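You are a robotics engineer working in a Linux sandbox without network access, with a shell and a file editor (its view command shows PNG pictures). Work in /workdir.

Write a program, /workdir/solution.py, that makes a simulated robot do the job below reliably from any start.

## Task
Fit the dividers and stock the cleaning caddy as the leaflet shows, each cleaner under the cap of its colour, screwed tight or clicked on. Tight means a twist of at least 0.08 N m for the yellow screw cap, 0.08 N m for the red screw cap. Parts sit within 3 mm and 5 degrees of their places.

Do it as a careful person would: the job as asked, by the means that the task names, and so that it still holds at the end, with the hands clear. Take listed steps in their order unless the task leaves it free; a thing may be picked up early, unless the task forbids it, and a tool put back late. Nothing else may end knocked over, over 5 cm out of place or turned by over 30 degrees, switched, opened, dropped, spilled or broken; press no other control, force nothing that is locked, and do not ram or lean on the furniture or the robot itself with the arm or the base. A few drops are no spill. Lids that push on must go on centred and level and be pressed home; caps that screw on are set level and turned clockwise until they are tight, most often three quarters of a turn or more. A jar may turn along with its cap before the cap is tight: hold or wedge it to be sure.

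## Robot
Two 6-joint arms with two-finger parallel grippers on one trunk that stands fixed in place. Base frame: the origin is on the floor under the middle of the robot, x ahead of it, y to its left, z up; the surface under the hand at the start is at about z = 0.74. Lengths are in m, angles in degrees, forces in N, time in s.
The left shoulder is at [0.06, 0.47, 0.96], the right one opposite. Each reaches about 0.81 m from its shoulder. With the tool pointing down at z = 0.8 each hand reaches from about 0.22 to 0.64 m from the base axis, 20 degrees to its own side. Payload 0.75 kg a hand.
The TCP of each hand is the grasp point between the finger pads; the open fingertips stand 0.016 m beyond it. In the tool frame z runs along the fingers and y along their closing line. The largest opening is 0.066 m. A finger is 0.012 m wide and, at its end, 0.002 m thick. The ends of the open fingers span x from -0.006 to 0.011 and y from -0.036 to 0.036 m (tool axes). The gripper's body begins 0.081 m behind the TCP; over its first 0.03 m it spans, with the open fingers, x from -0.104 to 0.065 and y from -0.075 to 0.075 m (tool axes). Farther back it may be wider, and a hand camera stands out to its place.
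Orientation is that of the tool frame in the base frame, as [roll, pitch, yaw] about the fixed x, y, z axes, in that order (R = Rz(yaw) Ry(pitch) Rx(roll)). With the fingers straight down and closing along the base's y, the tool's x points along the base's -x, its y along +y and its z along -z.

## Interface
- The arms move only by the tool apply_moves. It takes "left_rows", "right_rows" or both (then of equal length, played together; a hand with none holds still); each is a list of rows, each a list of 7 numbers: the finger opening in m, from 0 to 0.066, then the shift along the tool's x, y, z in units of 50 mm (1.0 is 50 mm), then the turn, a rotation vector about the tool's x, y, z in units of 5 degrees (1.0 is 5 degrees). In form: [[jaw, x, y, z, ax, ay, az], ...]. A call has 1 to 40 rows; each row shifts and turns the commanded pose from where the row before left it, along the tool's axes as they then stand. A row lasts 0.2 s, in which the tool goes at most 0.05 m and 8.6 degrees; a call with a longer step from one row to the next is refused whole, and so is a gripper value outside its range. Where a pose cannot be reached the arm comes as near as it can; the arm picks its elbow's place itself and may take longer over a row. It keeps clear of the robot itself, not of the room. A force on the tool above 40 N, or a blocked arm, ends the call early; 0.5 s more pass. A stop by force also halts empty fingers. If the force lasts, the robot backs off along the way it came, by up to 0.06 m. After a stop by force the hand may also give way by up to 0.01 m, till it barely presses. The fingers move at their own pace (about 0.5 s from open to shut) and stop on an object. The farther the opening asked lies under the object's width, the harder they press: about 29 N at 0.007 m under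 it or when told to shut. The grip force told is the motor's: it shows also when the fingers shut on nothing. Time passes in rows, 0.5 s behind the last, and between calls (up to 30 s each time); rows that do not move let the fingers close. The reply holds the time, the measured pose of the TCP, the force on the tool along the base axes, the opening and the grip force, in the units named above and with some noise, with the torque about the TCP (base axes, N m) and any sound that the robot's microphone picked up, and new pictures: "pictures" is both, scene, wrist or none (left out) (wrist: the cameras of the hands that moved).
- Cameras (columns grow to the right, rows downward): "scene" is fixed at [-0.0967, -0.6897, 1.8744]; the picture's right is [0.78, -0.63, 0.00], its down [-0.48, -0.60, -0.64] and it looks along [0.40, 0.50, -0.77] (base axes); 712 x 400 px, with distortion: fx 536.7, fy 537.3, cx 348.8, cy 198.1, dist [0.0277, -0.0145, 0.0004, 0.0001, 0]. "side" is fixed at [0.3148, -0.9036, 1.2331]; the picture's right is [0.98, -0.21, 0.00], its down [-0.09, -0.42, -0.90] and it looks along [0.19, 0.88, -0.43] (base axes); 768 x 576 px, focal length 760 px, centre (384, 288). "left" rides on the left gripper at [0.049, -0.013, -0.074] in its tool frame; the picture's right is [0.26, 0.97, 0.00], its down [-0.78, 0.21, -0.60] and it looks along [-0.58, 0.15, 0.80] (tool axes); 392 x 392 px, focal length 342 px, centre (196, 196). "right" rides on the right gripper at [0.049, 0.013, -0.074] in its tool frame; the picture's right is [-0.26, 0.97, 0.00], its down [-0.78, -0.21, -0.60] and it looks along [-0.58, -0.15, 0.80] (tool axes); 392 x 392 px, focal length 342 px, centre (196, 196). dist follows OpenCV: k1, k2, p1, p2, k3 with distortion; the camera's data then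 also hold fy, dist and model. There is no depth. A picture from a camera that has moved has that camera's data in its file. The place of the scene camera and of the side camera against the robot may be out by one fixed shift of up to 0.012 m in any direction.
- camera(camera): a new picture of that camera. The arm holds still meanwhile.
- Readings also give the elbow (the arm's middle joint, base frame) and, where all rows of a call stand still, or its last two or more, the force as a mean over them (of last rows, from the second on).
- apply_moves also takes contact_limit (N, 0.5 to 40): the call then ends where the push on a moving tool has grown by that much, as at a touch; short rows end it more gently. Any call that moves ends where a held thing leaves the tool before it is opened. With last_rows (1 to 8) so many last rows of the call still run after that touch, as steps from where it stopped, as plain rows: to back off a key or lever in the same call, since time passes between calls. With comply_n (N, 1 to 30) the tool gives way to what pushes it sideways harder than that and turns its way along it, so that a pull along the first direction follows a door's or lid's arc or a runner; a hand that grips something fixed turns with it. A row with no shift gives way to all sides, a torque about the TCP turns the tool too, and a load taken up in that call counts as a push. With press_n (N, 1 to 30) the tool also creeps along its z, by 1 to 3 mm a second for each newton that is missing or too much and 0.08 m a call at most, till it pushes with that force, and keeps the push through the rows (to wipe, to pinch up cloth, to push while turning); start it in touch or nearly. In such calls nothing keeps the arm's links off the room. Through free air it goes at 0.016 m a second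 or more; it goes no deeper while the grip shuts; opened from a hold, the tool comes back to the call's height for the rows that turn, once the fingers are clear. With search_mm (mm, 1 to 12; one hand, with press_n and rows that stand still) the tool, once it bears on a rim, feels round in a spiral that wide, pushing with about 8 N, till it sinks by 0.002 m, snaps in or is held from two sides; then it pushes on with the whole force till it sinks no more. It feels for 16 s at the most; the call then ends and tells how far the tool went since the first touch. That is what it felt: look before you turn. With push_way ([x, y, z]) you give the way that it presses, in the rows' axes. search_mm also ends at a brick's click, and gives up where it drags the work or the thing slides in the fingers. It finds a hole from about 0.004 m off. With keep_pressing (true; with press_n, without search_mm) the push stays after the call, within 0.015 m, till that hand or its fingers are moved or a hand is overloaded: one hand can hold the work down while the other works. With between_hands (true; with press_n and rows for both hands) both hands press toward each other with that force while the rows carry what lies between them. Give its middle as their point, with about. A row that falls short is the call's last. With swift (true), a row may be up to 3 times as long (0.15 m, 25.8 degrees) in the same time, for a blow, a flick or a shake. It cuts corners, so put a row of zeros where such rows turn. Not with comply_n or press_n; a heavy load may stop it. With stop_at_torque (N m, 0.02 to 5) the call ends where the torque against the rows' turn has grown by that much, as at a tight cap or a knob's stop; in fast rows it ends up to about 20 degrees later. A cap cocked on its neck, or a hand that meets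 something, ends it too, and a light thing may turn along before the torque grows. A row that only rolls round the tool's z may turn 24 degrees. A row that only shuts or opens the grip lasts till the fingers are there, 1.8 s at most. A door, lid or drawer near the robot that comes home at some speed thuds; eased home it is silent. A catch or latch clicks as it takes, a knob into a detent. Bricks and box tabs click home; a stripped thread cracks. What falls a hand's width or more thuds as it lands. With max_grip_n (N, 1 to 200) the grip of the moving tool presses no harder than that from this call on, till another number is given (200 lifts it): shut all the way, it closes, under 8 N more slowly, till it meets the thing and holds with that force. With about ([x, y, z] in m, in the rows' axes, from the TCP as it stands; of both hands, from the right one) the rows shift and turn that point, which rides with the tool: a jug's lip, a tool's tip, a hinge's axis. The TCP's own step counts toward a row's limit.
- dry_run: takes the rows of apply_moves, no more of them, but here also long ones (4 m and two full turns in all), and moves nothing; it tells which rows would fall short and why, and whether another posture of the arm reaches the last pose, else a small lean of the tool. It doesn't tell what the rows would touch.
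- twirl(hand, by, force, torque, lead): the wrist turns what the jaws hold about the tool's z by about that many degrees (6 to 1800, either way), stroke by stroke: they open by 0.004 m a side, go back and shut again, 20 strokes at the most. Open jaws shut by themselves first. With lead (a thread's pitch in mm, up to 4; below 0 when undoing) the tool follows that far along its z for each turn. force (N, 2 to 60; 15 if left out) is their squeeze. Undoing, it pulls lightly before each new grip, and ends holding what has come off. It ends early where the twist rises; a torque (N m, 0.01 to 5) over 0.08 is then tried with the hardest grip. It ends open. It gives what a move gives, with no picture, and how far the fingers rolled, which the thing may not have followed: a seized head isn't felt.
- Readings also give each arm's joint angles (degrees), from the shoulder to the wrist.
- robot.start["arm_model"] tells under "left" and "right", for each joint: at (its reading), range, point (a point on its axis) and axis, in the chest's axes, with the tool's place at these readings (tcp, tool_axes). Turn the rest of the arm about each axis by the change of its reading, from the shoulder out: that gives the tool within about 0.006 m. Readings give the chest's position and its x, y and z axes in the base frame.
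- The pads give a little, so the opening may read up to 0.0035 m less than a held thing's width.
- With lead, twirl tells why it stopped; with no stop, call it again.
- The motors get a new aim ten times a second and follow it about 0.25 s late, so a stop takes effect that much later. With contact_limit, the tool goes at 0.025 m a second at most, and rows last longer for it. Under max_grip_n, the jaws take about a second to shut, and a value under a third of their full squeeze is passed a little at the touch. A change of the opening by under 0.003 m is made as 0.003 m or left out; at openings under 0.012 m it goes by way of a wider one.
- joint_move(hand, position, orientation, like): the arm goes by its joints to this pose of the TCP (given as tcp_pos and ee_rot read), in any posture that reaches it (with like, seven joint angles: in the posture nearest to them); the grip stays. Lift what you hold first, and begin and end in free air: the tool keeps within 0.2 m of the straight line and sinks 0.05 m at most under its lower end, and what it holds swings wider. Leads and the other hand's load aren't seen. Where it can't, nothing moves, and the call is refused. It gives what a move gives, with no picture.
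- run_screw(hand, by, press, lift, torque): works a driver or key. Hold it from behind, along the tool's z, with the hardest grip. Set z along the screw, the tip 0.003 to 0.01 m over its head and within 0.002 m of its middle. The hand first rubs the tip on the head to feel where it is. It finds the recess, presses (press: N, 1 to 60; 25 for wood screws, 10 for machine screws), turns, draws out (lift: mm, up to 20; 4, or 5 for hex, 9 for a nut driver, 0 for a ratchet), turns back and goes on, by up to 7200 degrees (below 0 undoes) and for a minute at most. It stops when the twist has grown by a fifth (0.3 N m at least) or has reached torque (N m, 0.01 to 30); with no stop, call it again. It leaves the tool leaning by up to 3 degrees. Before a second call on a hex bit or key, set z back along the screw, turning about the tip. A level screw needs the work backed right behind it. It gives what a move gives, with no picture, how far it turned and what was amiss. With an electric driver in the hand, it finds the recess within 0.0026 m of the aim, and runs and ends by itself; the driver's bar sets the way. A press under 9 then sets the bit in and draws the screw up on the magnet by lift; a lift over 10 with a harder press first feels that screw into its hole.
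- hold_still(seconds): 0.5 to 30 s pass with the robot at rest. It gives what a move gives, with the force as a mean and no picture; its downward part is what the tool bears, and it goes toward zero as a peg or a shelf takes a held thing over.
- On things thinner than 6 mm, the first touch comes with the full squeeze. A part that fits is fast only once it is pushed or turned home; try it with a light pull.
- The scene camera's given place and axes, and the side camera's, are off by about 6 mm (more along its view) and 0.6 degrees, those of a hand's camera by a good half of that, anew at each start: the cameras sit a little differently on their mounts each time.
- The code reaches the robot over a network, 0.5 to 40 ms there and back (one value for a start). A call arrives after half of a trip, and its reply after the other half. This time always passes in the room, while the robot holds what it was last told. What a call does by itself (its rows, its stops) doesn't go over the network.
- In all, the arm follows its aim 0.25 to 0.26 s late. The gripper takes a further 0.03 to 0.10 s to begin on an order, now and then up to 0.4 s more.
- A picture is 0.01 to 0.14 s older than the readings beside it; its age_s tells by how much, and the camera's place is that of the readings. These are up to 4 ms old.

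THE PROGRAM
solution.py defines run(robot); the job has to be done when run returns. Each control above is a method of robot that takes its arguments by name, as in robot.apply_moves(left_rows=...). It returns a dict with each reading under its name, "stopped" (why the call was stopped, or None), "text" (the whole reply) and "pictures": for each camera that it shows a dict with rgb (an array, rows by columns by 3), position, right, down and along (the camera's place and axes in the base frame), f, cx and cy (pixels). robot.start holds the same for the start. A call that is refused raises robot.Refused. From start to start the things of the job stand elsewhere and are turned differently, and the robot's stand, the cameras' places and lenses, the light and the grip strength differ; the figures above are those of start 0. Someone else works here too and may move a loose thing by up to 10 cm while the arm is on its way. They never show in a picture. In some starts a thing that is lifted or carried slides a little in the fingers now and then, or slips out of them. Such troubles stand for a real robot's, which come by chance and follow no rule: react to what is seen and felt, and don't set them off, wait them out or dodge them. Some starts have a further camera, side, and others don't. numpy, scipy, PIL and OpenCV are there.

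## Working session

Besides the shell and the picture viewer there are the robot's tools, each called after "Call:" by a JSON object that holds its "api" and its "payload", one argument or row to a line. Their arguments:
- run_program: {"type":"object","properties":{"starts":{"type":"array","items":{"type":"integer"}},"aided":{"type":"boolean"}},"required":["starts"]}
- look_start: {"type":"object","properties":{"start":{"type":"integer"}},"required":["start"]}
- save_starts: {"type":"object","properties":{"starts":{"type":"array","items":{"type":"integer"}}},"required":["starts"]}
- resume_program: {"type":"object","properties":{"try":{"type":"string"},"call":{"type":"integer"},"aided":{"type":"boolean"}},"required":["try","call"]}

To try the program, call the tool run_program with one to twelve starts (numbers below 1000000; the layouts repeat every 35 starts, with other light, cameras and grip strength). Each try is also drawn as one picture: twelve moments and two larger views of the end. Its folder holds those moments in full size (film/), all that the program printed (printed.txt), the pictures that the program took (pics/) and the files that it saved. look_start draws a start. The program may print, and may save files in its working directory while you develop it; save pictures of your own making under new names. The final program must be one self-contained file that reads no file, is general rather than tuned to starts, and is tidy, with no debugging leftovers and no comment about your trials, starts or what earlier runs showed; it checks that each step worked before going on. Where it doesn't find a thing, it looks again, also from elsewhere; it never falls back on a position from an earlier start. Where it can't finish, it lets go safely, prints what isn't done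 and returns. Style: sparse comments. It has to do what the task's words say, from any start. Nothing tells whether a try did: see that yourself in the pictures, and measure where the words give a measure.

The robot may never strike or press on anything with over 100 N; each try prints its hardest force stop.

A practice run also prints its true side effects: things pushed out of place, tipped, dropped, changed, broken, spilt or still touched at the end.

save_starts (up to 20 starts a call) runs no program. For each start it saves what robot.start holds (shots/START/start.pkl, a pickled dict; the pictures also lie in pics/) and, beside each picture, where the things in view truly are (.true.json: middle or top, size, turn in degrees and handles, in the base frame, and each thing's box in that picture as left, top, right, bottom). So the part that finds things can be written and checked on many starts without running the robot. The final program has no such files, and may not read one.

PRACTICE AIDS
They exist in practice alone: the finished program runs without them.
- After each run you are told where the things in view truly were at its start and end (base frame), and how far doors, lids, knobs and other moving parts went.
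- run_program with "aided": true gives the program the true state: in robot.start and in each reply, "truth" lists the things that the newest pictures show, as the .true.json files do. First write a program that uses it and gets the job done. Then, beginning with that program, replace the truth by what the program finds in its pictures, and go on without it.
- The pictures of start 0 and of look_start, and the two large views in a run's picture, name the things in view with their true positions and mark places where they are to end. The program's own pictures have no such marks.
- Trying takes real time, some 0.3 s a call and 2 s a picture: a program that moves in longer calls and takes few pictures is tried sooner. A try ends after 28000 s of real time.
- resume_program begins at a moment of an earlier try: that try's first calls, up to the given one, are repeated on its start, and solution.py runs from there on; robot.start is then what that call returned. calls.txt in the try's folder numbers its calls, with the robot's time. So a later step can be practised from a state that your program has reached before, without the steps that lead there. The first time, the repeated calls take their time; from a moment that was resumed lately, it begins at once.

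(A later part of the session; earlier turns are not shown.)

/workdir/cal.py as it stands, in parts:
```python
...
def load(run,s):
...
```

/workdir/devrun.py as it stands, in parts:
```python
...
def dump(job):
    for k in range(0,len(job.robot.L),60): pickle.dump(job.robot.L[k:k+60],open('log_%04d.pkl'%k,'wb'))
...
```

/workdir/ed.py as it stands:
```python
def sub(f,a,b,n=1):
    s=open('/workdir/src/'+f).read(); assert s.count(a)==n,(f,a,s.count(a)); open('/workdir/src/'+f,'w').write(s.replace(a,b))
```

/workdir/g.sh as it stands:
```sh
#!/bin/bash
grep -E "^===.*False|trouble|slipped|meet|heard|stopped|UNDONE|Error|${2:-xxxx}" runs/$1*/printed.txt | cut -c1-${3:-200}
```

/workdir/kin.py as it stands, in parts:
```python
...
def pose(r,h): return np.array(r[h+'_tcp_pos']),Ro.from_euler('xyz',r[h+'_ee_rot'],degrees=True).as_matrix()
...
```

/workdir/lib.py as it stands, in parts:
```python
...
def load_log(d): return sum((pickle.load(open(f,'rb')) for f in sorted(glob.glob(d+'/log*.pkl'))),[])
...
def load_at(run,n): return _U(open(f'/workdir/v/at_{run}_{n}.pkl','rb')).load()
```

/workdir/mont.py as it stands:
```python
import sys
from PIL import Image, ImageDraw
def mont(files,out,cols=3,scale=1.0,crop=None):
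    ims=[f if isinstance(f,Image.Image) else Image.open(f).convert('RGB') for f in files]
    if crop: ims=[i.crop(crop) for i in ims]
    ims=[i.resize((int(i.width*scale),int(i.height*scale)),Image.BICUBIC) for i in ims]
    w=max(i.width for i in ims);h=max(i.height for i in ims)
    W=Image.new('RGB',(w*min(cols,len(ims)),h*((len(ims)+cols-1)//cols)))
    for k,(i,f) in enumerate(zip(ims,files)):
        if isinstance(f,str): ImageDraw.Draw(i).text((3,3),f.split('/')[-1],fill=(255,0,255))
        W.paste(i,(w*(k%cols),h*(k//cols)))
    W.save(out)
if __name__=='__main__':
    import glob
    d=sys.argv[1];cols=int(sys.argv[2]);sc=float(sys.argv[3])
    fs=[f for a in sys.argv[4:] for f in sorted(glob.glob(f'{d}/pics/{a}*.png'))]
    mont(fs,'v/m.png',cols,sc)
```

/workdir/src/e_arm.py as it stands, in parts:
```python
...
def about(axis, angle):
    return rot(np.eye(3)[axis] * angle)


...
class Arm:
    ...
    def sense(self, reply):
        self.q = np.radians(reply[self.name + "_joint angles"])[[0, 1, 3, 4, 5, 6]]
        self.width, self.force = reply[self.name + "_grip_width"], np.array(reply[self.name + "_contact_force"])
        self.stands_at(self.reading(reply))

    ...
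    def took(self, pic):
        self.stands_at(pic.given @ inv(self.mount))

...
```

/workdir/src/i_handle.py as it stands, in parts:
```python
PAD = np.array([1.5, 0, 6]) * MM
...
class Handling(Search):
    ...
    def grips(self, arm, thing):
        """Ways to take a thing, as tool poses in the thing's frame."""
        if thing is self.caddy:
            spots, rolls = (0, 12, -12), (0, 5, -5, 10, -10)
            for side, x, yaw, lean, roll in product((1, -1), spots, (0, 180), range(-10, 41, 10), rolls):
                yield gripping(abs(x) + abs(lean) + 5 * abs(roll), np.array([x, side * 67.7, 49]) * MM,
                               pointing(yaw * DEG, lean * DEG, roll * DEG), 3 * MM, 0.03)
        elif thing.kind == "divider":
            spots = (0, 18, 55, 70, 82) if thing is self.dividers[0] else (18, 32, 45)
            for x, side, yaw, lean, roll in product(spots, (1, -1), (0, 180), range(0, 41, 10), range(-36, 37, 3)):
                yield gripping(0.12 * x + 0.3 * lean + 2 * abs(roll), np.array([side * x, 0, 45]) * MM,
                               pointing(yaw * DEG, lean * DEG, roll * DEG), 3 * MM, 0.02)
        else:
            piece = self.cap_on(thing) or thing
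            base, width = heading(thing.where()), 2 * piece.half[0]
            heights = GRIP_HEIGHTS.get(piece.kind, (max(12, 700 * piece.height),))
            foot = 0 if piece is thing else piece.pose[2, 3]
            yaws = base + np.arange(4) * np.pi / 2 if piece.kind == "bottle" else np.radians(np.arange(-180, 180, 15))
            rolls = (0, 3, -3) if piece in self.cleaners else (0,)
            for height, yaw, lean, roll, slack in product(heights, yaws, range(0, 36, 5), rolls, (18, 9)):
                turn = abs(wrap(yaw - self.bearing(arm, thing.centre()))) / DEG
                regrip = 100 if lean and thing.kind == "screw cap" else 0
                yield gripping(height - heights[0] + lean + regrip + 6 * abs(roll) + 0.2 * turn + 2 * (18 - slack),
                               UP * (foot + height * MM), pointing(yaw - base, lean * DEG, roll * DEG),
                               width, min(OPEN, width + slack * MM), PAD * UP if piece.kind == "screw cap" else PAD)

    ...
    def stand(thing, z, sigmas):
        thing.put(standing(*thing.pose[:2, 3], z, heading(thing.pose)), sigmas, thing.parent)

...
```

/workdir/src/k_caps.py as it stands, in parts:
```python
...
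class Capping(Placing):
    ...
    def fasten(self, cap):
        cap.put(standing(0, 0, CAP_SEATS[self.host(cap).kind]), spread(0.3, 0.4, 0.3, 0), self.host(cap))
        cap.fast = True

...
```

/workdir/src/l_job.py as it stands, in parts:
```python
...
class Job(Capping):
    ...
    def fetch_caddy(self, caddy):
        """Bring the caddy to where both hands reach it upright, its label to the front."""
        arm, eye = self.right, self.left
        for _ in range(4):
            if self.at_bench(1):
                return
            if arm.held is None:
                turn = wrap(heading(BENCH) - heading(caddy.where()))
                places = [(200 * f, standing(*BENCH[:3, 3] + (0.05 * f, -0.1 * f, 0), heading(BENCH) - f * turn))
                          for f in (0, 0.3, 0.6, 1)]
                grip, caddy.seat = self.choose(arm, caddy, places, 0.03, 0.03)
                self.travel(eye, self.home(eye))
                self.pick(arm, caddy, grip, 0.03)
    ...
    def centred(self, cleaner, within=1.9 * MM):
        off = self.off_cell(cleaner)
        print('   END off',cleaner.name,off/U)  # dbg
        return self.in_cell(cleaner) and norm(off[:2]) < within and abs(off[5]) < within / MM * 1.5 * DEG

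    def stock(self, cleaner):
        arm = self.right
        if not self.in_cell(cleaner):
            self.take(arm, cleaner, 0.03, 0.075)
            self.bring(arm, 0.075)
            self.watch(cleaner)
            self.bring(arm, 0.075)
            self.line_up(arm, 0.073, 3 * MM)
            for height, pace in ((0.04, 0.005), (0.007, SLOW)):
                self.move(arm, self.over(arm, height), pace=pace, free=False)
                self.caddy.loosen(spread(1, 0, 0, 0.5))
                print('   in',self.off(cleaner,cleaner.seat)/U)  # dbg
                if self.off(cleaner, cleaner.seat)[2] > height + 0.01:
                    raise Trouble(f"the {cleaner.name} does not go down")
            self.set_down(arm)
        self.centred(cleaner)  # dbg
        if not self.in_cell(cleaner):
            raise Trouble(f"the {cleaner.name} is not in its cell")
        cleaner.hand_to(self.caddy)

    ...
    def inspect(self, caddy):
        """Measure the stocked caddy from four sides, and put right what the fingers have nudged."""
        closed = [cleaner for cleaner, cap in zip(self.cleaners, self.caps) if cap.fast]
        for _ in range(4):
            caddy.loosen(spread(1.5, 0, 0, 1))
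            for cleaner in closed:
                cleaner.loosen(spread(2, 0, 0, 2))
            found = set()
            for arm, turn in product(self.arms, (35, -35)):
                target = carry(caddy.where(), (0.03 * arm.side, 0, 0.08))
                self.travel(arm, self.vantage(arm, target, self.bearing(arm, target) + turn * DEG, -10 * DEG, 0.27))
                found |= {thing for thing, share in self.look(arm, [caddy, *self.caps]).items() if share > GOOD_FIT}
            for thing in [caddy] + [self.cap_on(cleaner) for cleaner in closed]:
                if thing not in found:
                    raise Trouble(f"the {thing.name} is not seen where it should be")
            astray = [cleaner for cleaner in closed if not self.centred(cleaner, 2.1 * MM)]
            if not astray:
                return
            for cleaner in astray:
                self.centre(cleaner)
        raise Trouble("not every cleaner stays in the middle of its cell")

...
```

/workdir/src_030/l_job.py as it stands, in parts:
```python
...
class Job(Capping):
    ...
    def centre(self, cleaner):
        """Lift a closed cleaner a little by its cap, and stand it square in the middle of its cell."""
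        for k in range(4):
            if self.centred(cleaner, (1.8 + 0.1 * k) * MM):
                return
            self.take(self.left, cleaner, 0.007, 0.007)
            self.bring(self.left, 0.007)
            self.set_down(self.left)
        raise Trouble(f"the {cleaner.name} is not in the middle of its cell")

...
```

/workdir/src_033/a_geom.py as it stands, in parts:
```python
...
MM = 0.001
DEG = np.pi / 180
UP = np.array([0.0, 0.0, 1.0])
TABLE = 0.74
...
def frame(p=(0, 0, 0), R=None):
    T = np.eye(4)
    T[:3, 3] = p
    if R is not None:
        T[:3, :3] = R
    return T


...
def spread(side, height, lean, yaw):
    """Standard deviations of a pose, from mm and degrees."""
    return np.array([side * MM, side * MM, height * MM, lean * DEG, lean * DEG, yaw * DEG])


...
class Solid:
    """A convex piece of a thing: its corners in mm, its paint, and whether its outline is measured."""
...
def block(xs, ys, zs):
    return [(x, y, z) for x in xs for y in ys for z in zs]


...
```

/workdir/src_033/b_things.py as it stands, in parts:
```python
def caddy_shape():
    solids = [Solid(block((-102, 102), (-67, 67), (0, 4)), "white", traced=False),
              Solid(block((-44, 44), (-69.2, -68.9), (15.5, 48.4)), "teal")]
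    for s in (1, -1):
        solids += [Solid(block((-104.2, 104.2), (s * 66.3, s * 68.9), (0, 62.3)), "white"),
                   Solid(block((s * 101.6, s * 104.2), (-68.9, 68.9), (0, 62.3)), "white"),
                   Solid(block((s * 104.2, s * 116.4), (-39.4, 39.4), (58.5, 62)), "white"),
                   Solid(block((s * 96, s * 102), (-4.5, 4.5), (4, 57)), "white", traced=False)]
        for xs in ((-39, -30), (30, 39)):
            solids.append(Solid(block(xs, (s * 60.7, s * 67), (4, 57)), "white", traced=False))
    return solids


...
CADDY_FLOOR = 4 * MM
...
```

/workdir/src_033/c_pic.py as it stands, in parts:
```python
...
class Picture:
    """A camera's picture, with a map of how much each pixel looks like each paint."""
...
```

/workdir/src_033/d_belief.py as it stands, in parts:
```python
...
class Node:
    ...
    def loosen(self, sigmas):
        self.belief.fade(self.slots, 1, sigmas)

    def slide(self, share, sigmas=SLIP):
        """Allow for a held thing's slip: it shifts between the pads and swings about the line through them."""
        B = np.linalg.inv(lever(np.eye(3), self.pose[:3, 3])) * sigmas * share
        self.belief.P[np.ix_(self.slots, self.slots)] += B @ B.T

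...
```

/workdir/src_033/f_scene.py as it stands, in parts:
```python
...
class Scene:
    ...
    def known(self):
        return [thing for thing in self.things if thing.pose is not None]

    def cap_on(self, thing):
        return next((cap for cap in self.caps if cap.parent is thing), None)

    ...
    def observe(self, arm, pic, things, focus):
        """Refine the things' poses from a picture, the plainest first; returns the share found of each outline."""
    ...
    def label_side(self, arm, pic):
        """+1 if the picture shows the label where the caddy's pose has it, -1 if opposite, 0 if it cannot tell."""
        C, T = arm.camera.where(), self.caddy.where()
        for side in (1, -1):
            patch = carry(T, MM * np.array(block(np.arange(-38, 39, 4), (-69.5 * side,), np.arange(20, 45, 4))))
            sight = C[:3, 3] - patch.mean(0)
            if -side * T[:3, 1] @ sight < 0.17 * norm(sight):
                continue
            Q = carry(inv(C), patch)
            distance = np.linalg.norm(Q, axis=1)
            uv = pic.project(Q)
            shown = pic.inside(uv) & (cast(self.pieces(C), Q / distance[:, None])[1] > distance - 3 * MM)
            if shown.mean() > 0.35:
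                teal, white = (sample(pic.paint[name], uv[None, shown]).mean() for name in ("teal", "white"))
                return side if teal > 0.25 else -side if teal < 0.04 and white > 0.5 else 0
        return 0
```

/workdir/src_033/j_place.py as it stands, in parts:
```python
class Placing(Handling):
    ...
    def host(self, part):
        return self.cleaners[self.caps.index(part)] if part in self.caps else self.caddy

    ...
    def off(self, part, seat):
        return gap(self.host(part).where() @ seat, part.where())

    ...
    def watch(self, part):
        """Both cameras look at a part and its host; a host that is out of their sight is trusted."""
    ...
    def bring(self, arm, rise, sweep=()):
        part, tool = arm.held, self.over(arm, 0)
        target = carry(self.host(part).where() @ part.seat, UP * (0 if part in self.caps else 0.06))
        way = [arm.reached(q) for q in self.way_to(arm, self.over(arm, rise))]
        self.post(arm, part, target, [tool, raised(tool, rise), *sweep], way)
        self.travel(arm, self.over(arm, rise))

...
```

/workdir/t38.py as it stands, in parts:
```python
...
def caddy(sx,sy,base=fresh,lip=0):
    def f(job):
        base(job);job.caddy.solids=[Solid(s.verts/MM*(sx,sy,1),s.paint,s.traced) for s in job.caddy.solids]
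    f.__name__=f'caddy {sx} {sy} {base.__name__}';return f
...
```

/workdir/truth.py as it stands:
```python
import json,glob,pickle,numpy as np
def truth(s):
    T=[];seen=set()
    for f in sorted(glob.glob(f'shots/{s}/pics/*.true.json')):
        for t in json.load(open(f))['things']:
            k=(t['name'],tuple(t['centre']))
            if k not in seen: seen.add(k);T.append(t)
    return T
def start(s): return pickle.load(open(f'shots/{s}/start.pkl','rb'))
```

```bash
cd /workdir && python3 - <<'EOF'
from ed import sub
sub('b_things.py','''              Solid(block((-44, 44), (-69.2, -68.9), (15.5, 48.4)), "teal")]''','''              Solid(block((-44.4, 44.4), (-69.8, -69.5), (15.5, 48.4)), "teal")]''')
sub('b_things.py','''        solids += [Solid(block((-104.2, 104.2), (s * 66.3, s * 68.9), (0, 62.3)), "white"),
                   Solid(block((s * 101.6, s * 104.2), (-68.9, 68.9), (0, 62.3)), "white"),
                   Solid(block((s * 104.2, s * 116.4), (-39.4, 39.4), (58.5, 62)), "white"),
                   Solid(block((s * 96, s * 102), (-4.5, 4.5), (4, 57)), "white", traced=False)]''','''        solids += [Solid(block((-105, 105), (s * 66.8, s * 69.5), (0, 62.3)), "white"),
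                   Solid(block((s * 102.3, s * 105), (-69.5, 69.5), (0, 62.3)), "white"),
                   Solid(block((s * 105, s * 117.2), (-39.7, 39.7), (58.5, 62)), "white"),
                   Solid(block((s * 96.5, s * 102.6), (-4.5, 4.5), (4, 57)), "white", traced=False)]''')
sub('b_things.py','''block((-102, 102), (-67, 67), (0, 4))''','''block((-102.6, 102.6), (-67.5, 67.5), (0, 4))''')
sub('b_things.py','''(s * 60.7, s * 67), (4, 57))''','''(s * 61, s * 67.5), (4, 57))''')
sub('f_scene.py','(-69.5 * side,)','(-70 * side,)')
sub('i_handle.py','side * 67.7, 49','side * 68, 49')
sub('k_caps.py','spread(0.3, 0.4, 0.3, 0), self.host(cap))','spread(0.15, 0.4, 0.1, 0), self.host(cap))')
sub('l_job.py','''            caddy.loosen(spread(1.5, 0, 0, 1))
            for cleaner in closed:
                cleaner.loosen(spread(2, 0, 0, 2))
''','''            self.stand(caddy, TABLE, spread(3, 0.2, 0.02, 2))
            for cleaner in closed:
                self.stand(cleaner, CADDY_FLOOR, spread(2, 0.3, 0.02, 2))
                self.fasten(self.cap_on(cleaner))
''')
sub('l_job.py','''            for thing in [caddy] + [self.cap_on(cleaner) for cleaner in closed]:
                if thing not in found:
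''','''            for thing in [caddy, *closed]:
                if not found & {thing, self.cap_on(thing)}:
''')
sub('l_job.py','self.centred(cleaner, 2.1 * MM)','self.centred(cleaner, (1.9 + 0.1 * k) * MM)')
sub('l_job.py','''        for _ in range(4):
            self.stand(caddy''','''        for k in range(4):
            self.stand(caddy''')
EOF
cat x1.py; ls runs | tail -12; grep -n "END off\|trouble" runs/*1005*/printed.txt | head
```

```text
_attempt=Job.attempt
def attempt(s,step,thing):
    out=sys.stdout
    if step.__name__=='prepare': sys.stdout=open('quiet.txt','w')
    ok=_attempt(s,step,thing);sys.stdout=out
    print('===',step.__name__,thing.name,ok,'call',s.robot.n,'t',[r['t'] for _,_,r in s.robot.L if 't' in r][-1])
    return ok
Job.attempt=attempt
def run(robot):
    instrument(Job);job=Job(Logged(robot))
    try:
        undone=job.work();judge(job);print('UNDONE',undone)
    finally: dump(job)
026_start27
027_start43
028_start43
029_start43
030_start46
030_start50
031_start47
031_start55
032_start48
033_start1005
033_start1013
033_start1021
1:trouble: the fingers do not come down around the short divider 2
2:trouble: the short divider 2 is not where it was
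3:trouble: stopped on the way: stopped in row 5 (right hand): the force on the tool passed its limit at 43 N (the readings are from after the stop); the commanded pose is now the measured one
```

```bash
cd /workdir && ls v/at_* && cat > t39.py <<'EOF'
from lib import *
import io,contextlib
if not os.path.exists('v/slid.pkl'):
    L=load_log('runs/031_start47');pickle.dump({n:L[n:n+14] for n in (160,211,213)},open('v/slid.pkl','wb'))
D=pickle.load(open('v/slid.pkl','rb'))
for n,L in D.items():
    job=load_at('031_start47',n);print(n,[a.held and a.held.name for a in job.arms],[(x[0][:3],x[1].get('camera','')) for x in L])
EOF
python3 t39.py
```

```text
v/at_029_start43_32.pkl
v/at_029_start43_858.pkl
v/at_030_start46_175.pkl
v/at_030_start46_178.pkl
v/at_030_start46_179.pkl
v/at_030_start46_50.pkl
v/at_030_start46_715.pkl
v/at_030_start50_1296.pkl
v/at_030_start50_142.pkl
v/at_030_start50_146.pkl
v/at_030_start50_154.pkl
v/at_030_start50_32.pkl
v/at_030_start50_492.pkl
v/at_030_start50_530.pkl
v/at_031_start47_160.pkl
v/at_031_start47_211.pkl
v/at_031_start47_213.pkl
v/at_031_start47_752.pkl
v/at_031_start55_613.pkl
v/at_032_start48_827.pkl
160 [None, 'yellow bottle'] [('cam', 'right'), ('app', ''), ('app', ''), ('cam', 'left'), ('cam', 'right'), ('app', ''), ('app', ''), ('cam', 'left'), ('cam', 'right'), ('app', ''), ('app', ''), ('cam', 'left'), ('cam', 'right'), ('app', '')]
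211 [None, 'blue can'] [('cam', 'right'), ('app', ''), ('app', ''), ('cam', 'left'), ('cam', 'right'), ('app', ''), ('app', ''), ('cam', 'left'), ('cam', 'right'), ('app', ''), ('app', ''), ('app', ''), ('app', ''), ('cam', 'left')]
213 [None, 'blue can'] [('app', ''), ('cam', 'left'), ('cam', 'right'), ('app', ''), ('app', ''), ('cam', 'left'), ('cam', 'right'), ('app', ''), ('app', ''), ('app', ''), ('app', ''), ('cam', 'left'), ('cam', 'right'), ('app', '')]
```

```bash
cd /workdir && cat > t39.py <<'EOF'
from lib import *
import io,contextlib
D=pickle.load(open('v/slid.pkl','rb'))
def go(n,dz,swing,extra):
    job=load_at('031_start47',n);th=job.right.held;out=[]
    for k,(name,kw,rep) in enumerate(D[n][:9]):
        if k==1:
            th.pose=frame(PAD,about(1,swing*DEG))@frame(-PAD)@th.pose@frame(-dz*MM*UP)
            if extra: th.slide(extra)
        if name!='camera':
            for arm in job.arms: arm.sense(rep)
            continue
        arm=getattr(job,kw['camera']);pic=Picture(rep['pictures'][arm.name],arm.gains);arm.took(pic)
        with contextlib.redirect_stdout(io.StringIO()): sh=job.observe(arm,pic,job.known(),[job.caddy,th])
        if k: out.append((sh.get(th,0),job.off(th,th.seat)/U))
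    return out
for n in (160,211):
    ref=go(n,0,0,0)
    for dz,swing in ((4,0),(8,0),(13,0),(20,0),(0,6),(0,-12),(6,8)):
        for extra in (0,0.5):
            o=go(n,dz,swing,extra);print(n,dz,swing,extra,[round(a[0],2) for a in o],(o[1][1]-ref[1][1])[:5],(o[-1][1]-ref[-1][1])[:5])
EOF
time python3 t39.py
```

```text
160 4 0 0 [np.float64(0.8), np.float64(0.49), np.float64(0.77), np.float64(0.49)] [  0.40  -1.32  -2.11  -0.15   0.29] [  0.44  -1.39  -1.49  -0.09   0.35]
160 4 0 0.5 [np.float64(0.76), np.float64(0.67), np.float64(0.75), np.float64(0.66)] [ -0.05   0.39   0.27   0.21  -0.11] [  0.02   0.27   0.07   0.13  -0.07]
160 8 0 0 [np.float64(0.73), np.float64(0.67), np.float64(0.75), np.float64(0.66)] [ -0.09   0.31   0.14   0.16  -0.12] [ -0.03   0.24  -0.05   0.10  -0.08]
160 8 0 0.5 [np.float64(0.76), np.float64(0.66), np.float64(0.75), np.float64(0.66)] [ -0.11   0.36   0.07   0.19  -0.11] [ -0.06   0.26  -0.07   0.11  -0.07]
160 13 0 0 [np.float64(0.73), np.float64(0.67), np.float64(0.75), np.float64(0.66)] [ -0.04   0.36   0.33   0.19  -0.12] [  0.03   0.27   0.08   0.12  -0.08]
160 13 0 0.5 [np.float64(0.81), np.float64(0.72), np.float64(0.78), np.float64(0.7)] [  0.54   0.04  -0.00  -0.05  -0.37] [  0.54  -0.17   0.07  -0.08  -0.21]
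160 20 0 0 [np.float64(0.74), np.float64(0.67), np.float64(0.75), np.float64(0.66)] [ -0.06   0.36   0.32   0.18  -0.12] [  0.01   0.26   0.08   0.12  -0.07]
160 20 0 0.5 [np.float64(0.81), np.float64(0.72), np.float64(0.78), np.float64(0.69)] [  0.46   0.12  -0.01  -0.02  -0.35] [  0.45  -0.09   0.07  -0.04  -0.18]
160 0 6 0 [np.float64(0.73), np.float64(0.67), np.float64(0.75), np.float64(0.66)] [ -0.03   0.32   0.34   0.16  -0.13] [  0.04   0.25   0.08   0.10  -0.09]
160 0 6 0.5 [np.float64(0.74), np.float64(0.67), np.float64(0.75), np.float64(0.66)] [ -0.07   0.33   0.32   0.18  -0.10] [  0.01   0.25   0.07   0.12  -0.07]
160 0 -12 0 [np.float64(0.75), np.float64(0.67), np.float64(0.75), np.float64(0.66)] [ -0.06   0.38   0.29   0.24  -0.11] [  0.01   0.28   0.09   0.15  -0.07]
160 0 -12 0.5 [np.float64(0.74), np.float64(0.67), np.float64(0.76), np.float64(0.66)] [ -0.06   0.43   0.32   0.29  -0.10] [  0.00   0.30   0.12   0.17  -0.06]
160 6 8 0 [np.float64(0.73), np.float64(0.67), np.float64(0.75), np.float64(0.66)] [ -0.07   0.33   0.34   0.15  -0.11] [  0.01   0.26   0.08   0.10  -0.07]
160 6 8 0.5 [np.float64(0.8), np.float64(0.71), np.float64(0.78), np.float64(0.69)] [  0.71  -0.12   0.02  -0.07  -0.31] [  0.65  -0.29   0.10  -0.09  -0.17]
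211 4 0 0 [np.float64(0.76), np.float64(0.78), np.float64(0.8), np.float64(0.81)] [ -4.96  -1.63   0.11  -0.88   2.53] [ -4.64  -1.35   0.11  -0.65   2.38]
211 4 0 0.5 [np.float64(0.92), np.float64(0.75), np.float64(0.8), np.float64(0.75)] [  0.65  -0.37  -0.40  -0.20  -0.20] [  0.45  -0.44  -0.18  -0.28  -0.17]
211 8 0 0 [np.float64(0.67), np.float64(0.79), np.float64(0.81), np.float64(0.79)] [ -4.69  -1.31  -0.02  -0.74   2.36] [ -4.23  -1.23   0.18  -0.54   2.16]
211 8 0 0.5 [np.float64(0.93), np.float64(0.77), np.float64(0.79), np.float64(0.77)] [  0.58  -0.46  -0.45  -0.26  -0.15] [  0.38  -0.60  -0.24  -0.35  -0.13]
211 13 0 0 [np.float64(0.7), np.float64(0.78), np.float64(0.79), np.float64(0.79)] [ -4.59  -1.29   0.03  -0.71   2.31] [ -4.30  -1.18   0.10  -0.54   2.21]
211 13 0 0.5 [np.float64(0.95), np.float64(0.75), np.float64(0.8), np.float64(0.75)] [  0.57  -0.38  -0.46  -0.21  -0.14] [  0.37  -0.46  -0.21  -0.28  -0.12]
211 20 0 0 [np.float64(0.95), np.float64(0.76), np.float64(0.8), np.float64(0.77)] [  0.48  -0.41  -0.44  -0.21  -0.10] [  0.32  -0.51  -0.22  -0.30  -0.10]
211 20 0 0.5 [np.float64(0.9), np.float64(0.79), np.float64(0.81), np.float64(0.81)] [ -4.91  -2.19   0.13  -0.92   2.63] [ -4.49  -1.51   0.24  -0.67   2.29]
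211 0 6 0 [np.float64(0.79), np.float64(0.79), np.float64(0.78), np.float64(0.8)] [ -4.85  -1.57  -0.56  -0.82   2.61] [ -4.85  -1.38   0.07  -0.65   2.51]
211 0 6 0.5 [np.float64(0.93), np.float64(0.75), np.float64(0.8), np.float64(0.76)] [  0.37  -0.42  -0.30  -0.22  -0.08] [  0.20  -0.52  -0.13  -0.31  -0.06]
211 0 -12 0 [np.float64(0.93), np.float64(0.84), np.float64(0.77), np.float64(0.83)] [ -1.54  -2.74  -2.51  -1.75   1.51] [ -1.72  -2.67  -2.11  -1.71   1.45]
211 0 -12 0.5 [np.float64(0.93), np.float64(0.81), np.float64(0.76), np.float64(0.83)] [ -1.43  -2.53  -2.54  -1.64   1.44] [ -1.59  -2.54  -2.13  -1.64   1.38]
211 6 8 0 [np.float64(0.73), np.float64(0.66), np.float64(0.81), np.float64(0.78)] [-10.52  -6.85  -5.07  -4.10   6.77] [ -1.86  -4.99  -1.77  -2.81   1.40]
211 6 8 0.5 [np.float64(0.93), np.float64(0.83), np.float64(0.75), np.float64(0.86)] [ -1.74  -2.81  -2.51  -1.77   1.62] [ -1.89  -2.68  -2.08  -1.71   1.55]
real	0m41.293s
user	0m39.275s
sys	0m0.480s
```

```bash
cd /workdir && python3 - <<'EOF'
from ed import sub
sub('l_job.py','''            self.bring(arm, 0.075)
            self.watch(cleaner)
''','''            self.bring(arm, 0.075)
            cleaner.slide(0.4)
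            self.watch(cleaner)
''')
EOF
time python3 dry.py 25 6 && rm -rf src_034 && cp -r src src_034 && python3 build.py devrun.py x1.py
```

```text
25 [] rows 2592 shots 166 74s []
     stock purple shaker ARM left follow travel post 10
6 [] rows 2415 shots 165 68s []
     stock purple shaker ARM left follow travel post 10
2236 lines
real	2m22.984s
user	2m9.728s
sys	0m0.145s
```

Call:
{"api": "run_program", "payload": {
  "starts": [60],
  "aided": true
}}

```text
start 60: the program ran to its end; ended at 1550 s after 894 calls; force stops 1, the hardest at 40 N; side effects: none; picture: runs/034_start60/film.png
truly, at the start (base frame, m): cleaning caddy middle [0.515, -0.082, 0.771], turned -162.0 degrees; long divider middle [0.718, 0.17, 0.772], turned -90.0 degrees; short divider middle [0.678, 0.17, 0.772], turned -90.0 degrees; short divider middle [0.638, 0.17, 0.772], turned -90.0 degrees; yellow bottle middle [0.542, -0.455, 0.8], turned -90.0 degrees; blue can middle [0.542, -0.295, 0.807], turned -90.0 degrees; orange can middle [0.638, -0.375, 0.807], turned -90.0 degrees; green shaker middle [0.638, -0.455, 0.792], turned -90.0 degrees; purple shaker middle [0.638, -0.295, 0.792], turned -90.0 degrees; red bottle middle [0.542, -0.375, 0.8], turned -90.0 degrees; yellow screw cap middle [0.498, 0.17, 0.753], turned -90.0 degrees; blue spray cap middle [0.576, 0.092, 0.76], turned -90.0 degrees; orange spray cap middle [0.498, 0.248, 0.76], turned -90.0 degrees; green shaker lid middle [0.576, 0.17, 0.751], turned -90.0 degrees; purple shaker lid middle [0.498, 0.092, 0.751], turned -90.0 degrees; red screw cap middle [0.576, 0.248, 0.753], turned -90.0 degrees
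truly, at the end (base frame, m): cleaning caddy middle [0.299, 0.035, 0.771], turned -92.0 degrees; long divider middle [0.3, 0.035, 0.772], turned -92.0 degrees; short divider middle [0.299, 0.001, 0.772], turned 178.0 degrees; short divider middle [0.301, 0.069, 0.772], turned 178.0 degrees; yellow bottle middle [0.335, 0.103, 0.8], turned -92.0 degrees; blue can middle [0.333, 0.032, 0.807], turned -91.0 degrees; orange can middle [0.33, -0.035, 0.807], turned -90.0 degrees; green shaker middle [0.269, 0.105, 0.792], turned -88.0 degrees; purple shaker middle [0.266, 0.037, 0.792], turned -93.0 degrees; red bottle middle [0.262, -0.033, 0.8], turned -93.0 degrees; yellow screw cap middle [0.335, 0.103, 0.852], turned -8.0 degrees; blue spray cap middle [0.333, 0.032, 0.86], turned -90.0 degrees; orange spray cap middle [0.33, -0.035, 0.86], turned -85.0 degrees; green shaker lid middle [0.269, 0.105, 0.838], turned -85.0 degrees; purple shaker lid middle [0.266, 0.037, 0.838], turned -58.0 degrees; red screw cap middle [0.262, -0.033, 0.852], turned -52.0 degrees
n_cap:0.98 blue_cap:0.93 purple_cap:0.92 red_cap:1.00 orange_cap:0.95 yellow_bot:0.87 red_bottle:0.97 caddy:0.82 blue_can:0.62
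[885] 1540s 9  l [0.2892, 0.3267, 1.0039] w0.0645 g0.1 F[2.2, -1.2, 1.5]  
[886] 1541s 4  r [0.2839, -0.0899, 0.9743] w0.066 g0.0 F[-2.2, -4.2, -1.6]  
   [887] right sees orange_cap:0.92 blue_cap:1.00 purple_cap:0.94 yellow_cap:0.95 green_cap:0.93 red_bottle:0.95 yellow_bot:0.84 caddy:0.70 orange_can:1.00 blue_can:0.75 purple_sha:0.91 green_shak:1.00 long_divid:0.80
[888] 1544s 9  r [0.2159, -0.0116, 0.9726] w0.066 g0.1 F[-1.1, -3.1, -0.9]  
   [889] right sees purple_cap:0.98 orange_cap:0.94 blue_cap:0.98 green_cap:1.00 yellow_cap:1.00 red_bottle:0.86 yellow_bot:1.00 orange_can:0.90 blue_can:0.67 caddy:0.53 short_divi:0.70
   END off yellow bottle [ -1.06   0.82   0.20   0.00  -0.00   0.03]
   END off blue can [ -0.79  -1.27   0.02   0.00   0.00  -0.00]
   END off orange can [ -1.24   0.17   0.01  -0.00  -0.00  -0.00]
   END off green shaker [  0.67  -0.49  -0.09   0.00   0.00  -0.00]
   END off purple shaker [  0.05   0.53   0.02   0.00   0.00   0.00]
   END off red bottle [ -0.44  -0.06   0.43  -0.00  -0.00  -0.45]
=== inspect caddy True call 889 t 1543.9
[890] 1546s 1  l [0.2954, 0.3285, 1.0003] w0.0645 g0.1 F[-2.4, 0.9, -0.9]  
[891] 1550s 17  r [0.2955, -0.34, 1.001] w0.066 g0.0 F[3.0, 1.5, 1.3]  
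JUDGE caddy [0.299, 0.035, 0.771] -92.0 est [  0.31   0.04   0.77] -92.3708761918488
JUDGE  long divider       [ -0.03   1.00  32.00] yaw 0 tilt 0 foot 4
JUDGE  short divider      [ 33.98   1.19  32.00] yaw -90 tilt 0 foot 4
JUDGE  short divider      [-34.05   0.81  32.00] yaw -90 tilt 0 foot 4
JUDGE  yellow bottle      [-69.21  33.60  60.00] yaw 0 tilt 0 foot 4
JUDGE  blue can           [  1.81  34.08  67.00] yaw 1 tilt 0 foot 4
JUDGE  orange can         [ 68.88  33.42  67.00] yaw 2 tilt 0 foot 4
JUDGE  green shaker       [-68.91 -32.42  52.00] yaw 4 tilt 0 foot 4
JUDGE  purple shaker      [ -0.85 -33.05  52.00] yaw -1 tilt 0 foot 4
JUDGE  red bottle         [ 69.25 -34.60  60.00] yaw -1 tilt 0 foot 4
JUDGE  yellow screw cap   [-69.21  33.60 112.00] yaw 84 tilt 0 foot 102
JUDGE  blue spray cap     [  1.81  34.08 120.00] yaw 2 tilt 0 foot 104
JUDGE  orange spray cap   [ 68.88  33.42 120.00] yaw 7 tilt 0 foot 104
JUDGE  green shaker lid   [-68.91 -32.42  98.00] yaw 7 tilt 0 foot 90
JUDGE  purple shaker lid  [ -0.85 -33.05  98.00] yaw 34 tilt 0 foot 90
JUDGE  red screw cap      [ 69.25 -34.60 112.00] yaw 40 tilt 0 foot 102
UNDONE []
```

```bash
cd /workdir && ./g.sh 034 "trouble|===|stopped|slipped|STOP" 200
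```

```text
=== prepare caddy True call 14 t 22.7
=== fetch_caddy caddy True call 35 t 69.2
trouble: the long divider does not go down
=== fit_divider long divider True call 99 t 159.0
trouble: the short divider 1 does not go down
=== fit_divider short divider 1 True call 151 t 235.3
[175] 276s 25  l [0.5889, 0.2198, 0.7948] w0.0031 g33.5 F[-6.6, 2.2, 0.3] stopped in row 6 (left hand): the force on the tool passed its limit at 40 N (the readings are from after the stop); the comma
trouble: stopped on the way: stopped in row 6 (left hand): the force on the tool passed its limit at 40 N (the readings are from after the stop); the commanded pose is now the measured one
=== fit_divider short divider 2 True call 205 t 309.2
=== stock yellow bottle True call 237 t 355.8
=== stock blue can True call 261 t 394.8
=== stock orange can True call 295 t 440.1
=== stock green shaker True call 319 t 484.3
=== stock purple shaker True call 347 t 535.6
=== stock red bottle True call 379 t 584.8
trouble: no grip on the yellow cap is in reach
=== screw_on yellow cap True call 453 t 778.5
=== centre yellow bottle True call 473 t 804.3
[502] 842s 8  l [0.3368, 0.0322, 0.8927] w0.0108 g0.1 F[-0.9, 1.1, 17.4]  ['heard: snap']
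=== click_on blue cap True call 507 t 845.0
=== centre blue can True call 507 t 845.0
[536] 883s 8  l [0.3362, -0.0318, 0.8928] w0.0119 g0.1 F[-4.1, 7.4, 19.9]  ['heard: snap']
=== click_on orange cap True call 541 t 886.4
=== centre orange can True call 574 t 930.4
[600] 970s 8  l [0.2701, 0.1027, 0.8615] w0.0132 g0.0 F[0.9, -3.2, 20.5]  ['heard: snap']
=== click_on green cap True call 605 t 973.1
=== centre green shaker True call 605 t 973.1
[633] 1009s 8  l [0.2666, 0.0372, 0.8617] w0.0136 g0.5 F[1.6, -2.5, 24.0]  ['heard: snap']
=== click_on purple cap True call 638 t 1012.5
=== centre purple shaker True call 654 t 1029.6
trouble: the red cap does not come over its place
trouble: the red cap is not tight yet
trouble: the red cap is not seen where it should be
=== screw_on red cap True call 838 t 1465.3
=== centre red bottle True call 854 t 1486.9
=== inspect caddy True call 889 t 1543.9
UNDONE []
```

```bash
cd /workdir && cat s.sh g.sh; ./s.sh 034 36 100 210
```

```text
#!/bin/bash
# s.sh RUN from to [width]
awk -v a=$2 -v b=$3 'match($0,/^ *\[[0-9]+\]/){s=substr($0,RSTART,RLENGTH);gsub(/[^0-9]/,"",s);n=s+0} n>=a&&n<=b' runs/$1*/printed.txt | grep -v "^        miss\|joint_move" | sed 's/  */ /g' | cut -c1-${4:-170}
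#!/bin/bash
grep -E "^===.*False|trouble|slipped|meet|heard|stopped|UNDONE|Error|${2:-xxxx}" runs/$1*/printed.txt | cut -c1-${3:-200}
[36] 77s 16 l [0.6406, 0.2183, 0.8397] w0.066 g0.1 F[-6.9, 2.2, -0.8] 
 [37] left sees green_cap:0.63 blue_cap:0.97 purple_sha:0.80 blue_can:0.73 short_divi:0.74 long_divid:0.76 short_divi:0.57
[38] 78s 2 l [0.6383, 0.2179, 0.821] w0.02 g0.0 F[10.0, -2.7, -2.0] 
[39] 80s 3 l [0.6393, 0.2164, 0.7981] w0.02 g0.1 F[-1.8, 0.5, 1.0] 
[40] 82s 11 l [0.589, 0.2212, 0.7954] w0.0123 g1.2 F[8.3, -2.5, -2.4] 
[41] 83s 1 l [0.5866, 0.2166, 0.795] w0.0264 g0.1 F[4.4, -2.1, -3.0] 
[42] 84s 4 l [0.5857, 0.217, 0.8422] w0.0264 g0.0 F[0.5, -0.6, -3.4] 
[44] 88s 11 l [0.4899, 0.2092, 0.9941] w0.0264 g0.2 F[1.4, 0.7, -2.0] 
 [45] left sees short_divi:0.86 long_divid:0.76 orange_cap:0.00 yellow_cap:0.00 red_cap:0.03 purple_cap:0.04 green_cap:0.05
[46] 91s 3 l [0.4503, 0.217, 1.0009] w0.0264 g0.1 F[5.0, -2.6, 0.9] 
 [47] left sees green_cap:0.94 purple_cap:0.91 blue_cap:1.00 short_divi:0.81 long_divid:0.64 orange_cap:0.00 yellow_cap:0.00
[48] 98s 30 r [0.2895, -0.3434, 0.9969] w0.0658 g0.0 F[3.2, 2.0, 0.2] 
[49] 100s 6 l [0.43, 0.0832, 0.9639] w0.0264 g0.1 F[-3.2, 5.8, -0.9] 
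 [50] left sees purple_cap:1.00 yellow_cap:1.00 blue_cap:1.00 green_cap:0.93 short_divi:0.86 long_divid:1.00 orange_cap:0.00
[51] 104s 12 l [0.5229, 0.3262, 1.0029] w0.0264 g0.0 F[-5.3, 1.2, -2.1] 
 [52] left sees orange_cap:0.96 red_cap:0.91 yellow_cap:0.97 short_divi:0.87 short_divi:0.82 long_divid:0.85
grip long divider [ 70.00 0.00 45.00] cost 35 [169.70 29.43 90.75]
[53] 107s 6 l [0.673, 0.2584, 0.8405] w0.066 g0.1 F[-8.0, 1.4, 0.8] 
 [54] left sees purple_sha:0.74 blue_can:0.71 long_divid:0.70 short_divi:0.50
[55] 109s 2 l [0.6712, 0.2573, 0.8212] w0.0198 g0.1 F[1.0, 0.1, 1.8] 
[56] 110s 3 l [0.674, 0.2568, 0.7964] w0.0198 g0.1 F[-6.9, 1.4, 1.9] 
[57] 111s 1 l [0.6667, 0.2568, 0.7925] w0.0095 g0.3 F[9.9, -2.1, -2.1] 
[58] 112s 1 l [0.6668, 0.257, 0.793] w0.0024 g32.9 F[11.2, -1.6, 0.3] 
[59] 113s 3 l [0.6657, 0.2561, 0.8284] w0.0018 g32.6 F[1.1, -0.5, -3.8] 
[60] 117s 7 r [0.205, -0.095, 0.9262] w0.0658 g0.1 F[-0.7, -4.2, 0.6] 
 post az -129 dip 42 dist 0.29
[61] 122s 25 l [0.2963, 0.1002, 0.8736] w0.0018 g32.6 F[2.9, -3.3, -2.1] 
 [62] left sees caddy:0.99 long_divid:0.82
 [63] right sees orange_cap:1.00 green_cap:1.00 red_cap:1.00 caddy:0.72 long_divid:0.98 short_divi:0.85 short_divi:1.00
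 off [ -4.42 -2.57 10.87 -0.56 0.12 -0.47]
[64] 124s 2 l [0.3005, 0.1038, 0.8639] w0.0018 g32.9 F[-0.3, 0.4, 1.7] 
 [65] left sees caddy:1.00 long_divid:0.73
 [66] right sees purple_cap:1.00 yellow_cap:1.00 orange_cap:1.00 green_cap:1.00 red_cap:1.00 caddy:0.72 long_divid:0.97 short_divi:0.90 short_divi:1.00
 off [ 0.19 1.43 0.42 -0.12 0.26 0.05]
[67] 129s 17 l [0.3067, 0.1009, 0.8363] w0.0018 g33.3 F[-2.0, 4.7, 3.1] 
 [68] left sees caddy:1.00 long_divid:0.77
 [69] right sees purple_cap:1.00 yellow_cap:1.00 orange_cap:1.00 green_cap:1.00 red_cap:1.00 caddy:0.63 long_divid:0.93 short_divi:0.91 short_divi:1.00
 off [ 2.29 -2.35 50.90 -4.30 -0.23 1.09]
trouble: the long divider does not go down
 TRUE long divider [0.303, 0.025, 0.822] yaw=-90.0 tilt=4 foot_top_z=[0.786, 0.857]
[71] 131s 4 l [0.3085, 0.0983, 0.9003] w0.0018 g33.0 F[0.5, 0.2, -2.9] 
[73] 133s 1 r [0.205, -0.0942, 0.926] w0.0658 g0.1 F[-1.7, -2.8, -0.6] 
[74] 134s 3 r [0.2049, -0.0948, 0.96] w0.0658 g0.0 F[0.7, 0.6, -2.5] 
[76] 135s 1 r [0.2044, -0.0967, 0.958] w0.0658 g0.0 F[0.2, 1.5, 1.8] 
[77] 137s 4 r [0.2034, -0.0841, 1.0112] w0.0658 g0.1 F[-1.4, -4.3, -1.0] 
 [78] right sees purple_cap:0.97 yellow_cap:1.00 blue_cap:1.00 orange_cap:1.00 green_cap:1.00 red_cap:1.00 caddy:0.64 long_divid:0.98 short_divi:0.81
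[79] 144s 24 r [0.3994, -0.0606, 0.8997] w0.0658 g0.1 F[0.5, 0.2, 1.9] 
 post az -39 dip 41 dist 0.25
[80] 145s 4 l [0.3083, 0.0973, 0.869] w0.0018 g32.9 F[-1.5, 3.1, 0.7] 
 [81] left sees caddy:0.86 long_divid:0.70
 [82] right sees caddy:0.93 long_divid:0.97
 off [ 3.68 -2.91 5.86 -0.44 -0.01 -0.01]
[83] 146s 1 l [0.305, 0.1003, 0.8626] w0.0018 g33.2 F[0.9, -0.8, 1.5] 
 [84] left sees caddy:0.88 long_divid:0.66
 [85] right sees caddy:0.97 long_divid:0.96
 off [ 0.47 0.39 -1.27 -0.05 -0.13 -0.07]
[86] 151s 17 l [0.3055, 0.0992, 0.8328] w0.0018 g32.8 F[-1.7, 2.6, 0.5] 
 [87] left sees caddy:0.89 long_divid:0.76
 [88] right sees caddy:0.96 long_divid:0.96
 off [ 0.21 -0.55 40.76 0.01 0.15 0.07]
[89] 153s 5 l [0.3043, 0.1013, 0.8129] w0.0018 g33.0 F[0.8, -0.8, 1.4] 
 [90] left sees long_divid:0.88
 [91] right sees caddy:0.99 long_divid:0.97
 off [ -0.32 1.28 20.58 0.16 0.44 0.02]
[92] 155s 5 l [0.3026, 0.1032, 0.7943] w0.0018 g33.1 F[-0.8, 0.3, 0.6] 
 [93] left sees 
 [94] right sees caddy:0.98 long_divid:0.97
 off [ 0.01 1.18 2.00 0.54 0.40 0.08]
[95] 157s 1 l [0.3025, 0.103, 0.7944] w0.0128 g0.1 F[-0.3, 1.5, 2.5] 
[96] 158s 4 l [0.3027, 0.1013, 0.8489] w0.0128 g0.1 F[1.0, 0.5, -2.8] 
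[97] 159s 1 l [0.3027, 0.1013, 0.8499] w0.066 g0.1 F[0.4, -2.2, -1.9] 
 [98] left sees red_bottle:0.94 caddy:0.61 blue_can:0.89 long_divid:0.61
 [99] right sees caddy:0.99 long_divid:0.97
 END off [ -0.25 1.01 -0.26 -0.19 0.08 0.19]
=== fit_divider long divider True call 99 t 159.0
grip short divider 1 [ 32.00 0.00 45.00] cost 16 [177.17 19.83 95.27]
[100] 162s 10 l [0.6373, 0.2194, 0.8375] w0.066 g0.1 F[-7.4, 2.0, -0.1] 
```

```bash
cd /workdir && ./s.sh 034 107 122 170 | grep -v sees; echo; ./s.sh 034 152 186 200
```

```text
[107] 170s 1 l [0.6316, 0.2141, 0.796] w0.0018 g32.6 F[1.4, -0.2, 0.2] 
[108] 171s 3 l [0.6313, 0.2158, 0.8349] w0.0018 g33.1 F[1.5, -0.1, -2.6] 
[109] 177s 21 r [0.2288, -0.1664, 0.8972] w0.0658 g0.1 F[1.7, 2.7, 0.3] 
 post az -113 dip 32 dist 0.29
[110] 183s 22 l [0.3293, -0.0094, 0.8763] w0.0018 g33.1 F[-2.4, 4.0, -0.3] 
 refit short divider 1 0.13 -> 0.87 [ -6.80 -16.39 11.67 -1.46 -1.44 -0.50]
 off [ 0.71 -3.18 -13.05 -2.24 -0.89 -1.63]
[113] 185s 2 l [0.3293, -0.0076, 0.8894] w0.0018 g33.1 F[-4.3, 5.8, -0.3] 
 off [ -1.07 -1.94 1.72 0.82 0.49 0.58]
[116] 187s 2 l [0.3298, -0.0046, 0.8843] w0.0018 g33.0 F[5.9, -9.7, -0.1] 
[117] 188s 5 l [0.3309, -0.0061, 0.8948] w0.0018 g33.1 F[0.2, 1.2, 0.1] 
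[118] 189s 3 l [0.3291, -0.0041, 0.8855] w0.0018 g33.2 F[0.2, 0.3, -0.2] 
 off [ -1.06 1.24 -2.29 0.37 0.27 0.07]
[121] 194s 20 l [0.3318, -0.0026, 0.8492] w0.0018 g33.4 F[7.0, -8.6, -0.9] 

[152] 244s 36 l [0.5929, 0.2106, 0.8359] w0.066 g0.0 F[-6.7, 3.5, -0.5] 
 [153] left sees green_cap:0.77 red_cap:0.98 short_divi:0.94
[154] 246s 2 l [0.5905, 0.2087, 0.8218] w0.0198 g0.1 F[3.2, -1.0, 1.5] 
[155] 247s 4 l [0.5899, 0.211, 0.7922] w0.0198 g0.0 F[1.5, -0.4, 1.0] 
[156] 249s 5 l [0.5884, 0.2118, 0.7862] w0.0198 g0.1 F[6.2, -2.3, 0.2] 
[157] 250s 6 l [0.5893, 0.2099, 0.7935] w0.0198 g0.0 F[-2.9, 1.6, 1.4] 
[158] 252s 7 l [0.6202, 0.2098, 0.7944] w0.0119 g0.3 F[-0.9, -0.6, 1.7] 
[159] 253s 1 l [0.6229, 0.2137, 0.7959] w0.0257 g0.1 F[-4.8, 2.5, 1.0] 
[160] 255s 4 l [0.6135, 0.2183, 0.8406] w0.0257 g0.0 F[6.1, -3.9, -1.9] 
[162] 260s 18 l [0.4761, 0.2015, 1.0317] w0.0257 g0.1 F[1.2, 0.1, -1.7] 
 refit orange cap 0.08 -> 1.00 [ 3.83 7.37 3.62 -0.45 0.27 0.59]
 [163] left sees purple_cap:0.83 short_divi:0.88 orange_cap:1.00 yellow_cap:0.84 red_cap:0.97 green_cap:0.91
[164] 262s 3 l [0.416, 0.1389, 1.0317] w0.0257 g0.1 F[5.8, -5.5, 2.1] 
 [165] left sees yellow_cap:0.90 orange_cap:0.98 purple_cap:0.90 green_cap:0.87 blue_cap:0.97 red_cap:1.00 short_divi:0.96 caddy:0.00
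grip short divider 2 [ 32.00 0.00 45.00] cost 10 [-174.20 19.86 97.90]
[166] 264s 8 l [0.6081, 0.2138, 0.8352] w0.0658 g0.1 F[-7.6, 2.4, 0.2] 
 [167] left sees blue_cap:1.00 short_divi:0.73 green_cap:0.61 blue_can:0.31 purple_sha:0.42
[168] 266s 3 l [0.6193, 0.2085, 0.8223] w0.0198 g0.1 F[-7.5, 2.5, 0.7] 
[169] 267s 4 l [0.6128, 0.2098, 0.7876] w0.0198 g0.0 F[3.9, -1.3, 0.9] 
[170] 269s 6 l [0.6158, 0.2099, 0.7954] w0.0198 g0.1 F[2.0, -1.4, 0.4] 
[171] 270s 1 l [0.6141, 0.2098, 0.7943] w0.0099 g0.1 F[2.5, -1.3, -0.1] 
[172] 271s 1 l [0.6139, 0.2103, 0.7943] w0.0018 g33.0 F[-7.2, 1.8, 0.6] 
[173] 272s 3 l [0.6067, 0.2139, 0.8084] w0.002 g33.0 F[5.9, -2.3, -9.0] 
[174] 274s 3 r [0.3221, -0.0983, 0.8935] w0.0658 g0.1 F[-2.6, -3.2, 0.9] 
 post az -80 dip 31 dist 0.29
[175] 276s 25 l [0.5889, 0.2198, 0.7948] w0.0031 g33.5 F[-6.6, 2.2, 0.3] stopped in row 6 (left hand): the force on the tool passed its limit at 40 N (the readings are from after the stop); the comman
trouble: stopped on the way: stopped in row 6 (left hand): the force on the tool passed its limit at 40 N (the readings are from after the stop); the commanded pose is now the measured one
 TRUE short divider [0.294, 0.006, 0.772] yaw=-180.0 tilt=0 foot_top_z=[0.744, 0.8]
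 TRUE short divider [0.588, 0.186, 0.773] yaw=-84.0 tilt=5 foot_top_z=[0.744, 0.801]
[177] 278s 5 l [0.5907, 0.2198, 0.8646] w0.002 g33.5 F[2.1, 0.5, -5.8] 
[179] 279s 1 r [0.3226, -0.098, 0.8933] w0.0658 g0.0 F[0.0, 0.0, -0.2] 
[180] 280s 3 r [0.3194, -0.1014, 0.926] w0.0658 g0.0 F[0.6, -0.3, -3.3] 
[182] 282s 1 r [0.3195, -0.1019, 0.926] w0.0658 g0.0 F[-0.5, -0.5, -1.3] 
[183] 284s 9 r [0.1993, -0.0703, 1.0161] w0.0658 g0.2 F[-1.8, -4.2, -1.3] 
 [184] right sees caddy:0.67 short_divi:0.96 long_divid:0.95 purple_cap:0.00 orange_cap:0.35
[185] 287s 2 r [0.2067, -0.0513, 0.9805] w0.0658 g0.0 F[1.9, 6.4, 0.4] 
 post az -128 dip 51 dist 0.33
[186] 293s 25 l [0.3338, 0.074, 0.8771] w0.0018 g33.2 F[0.8, -0.8, -1.7] 
```

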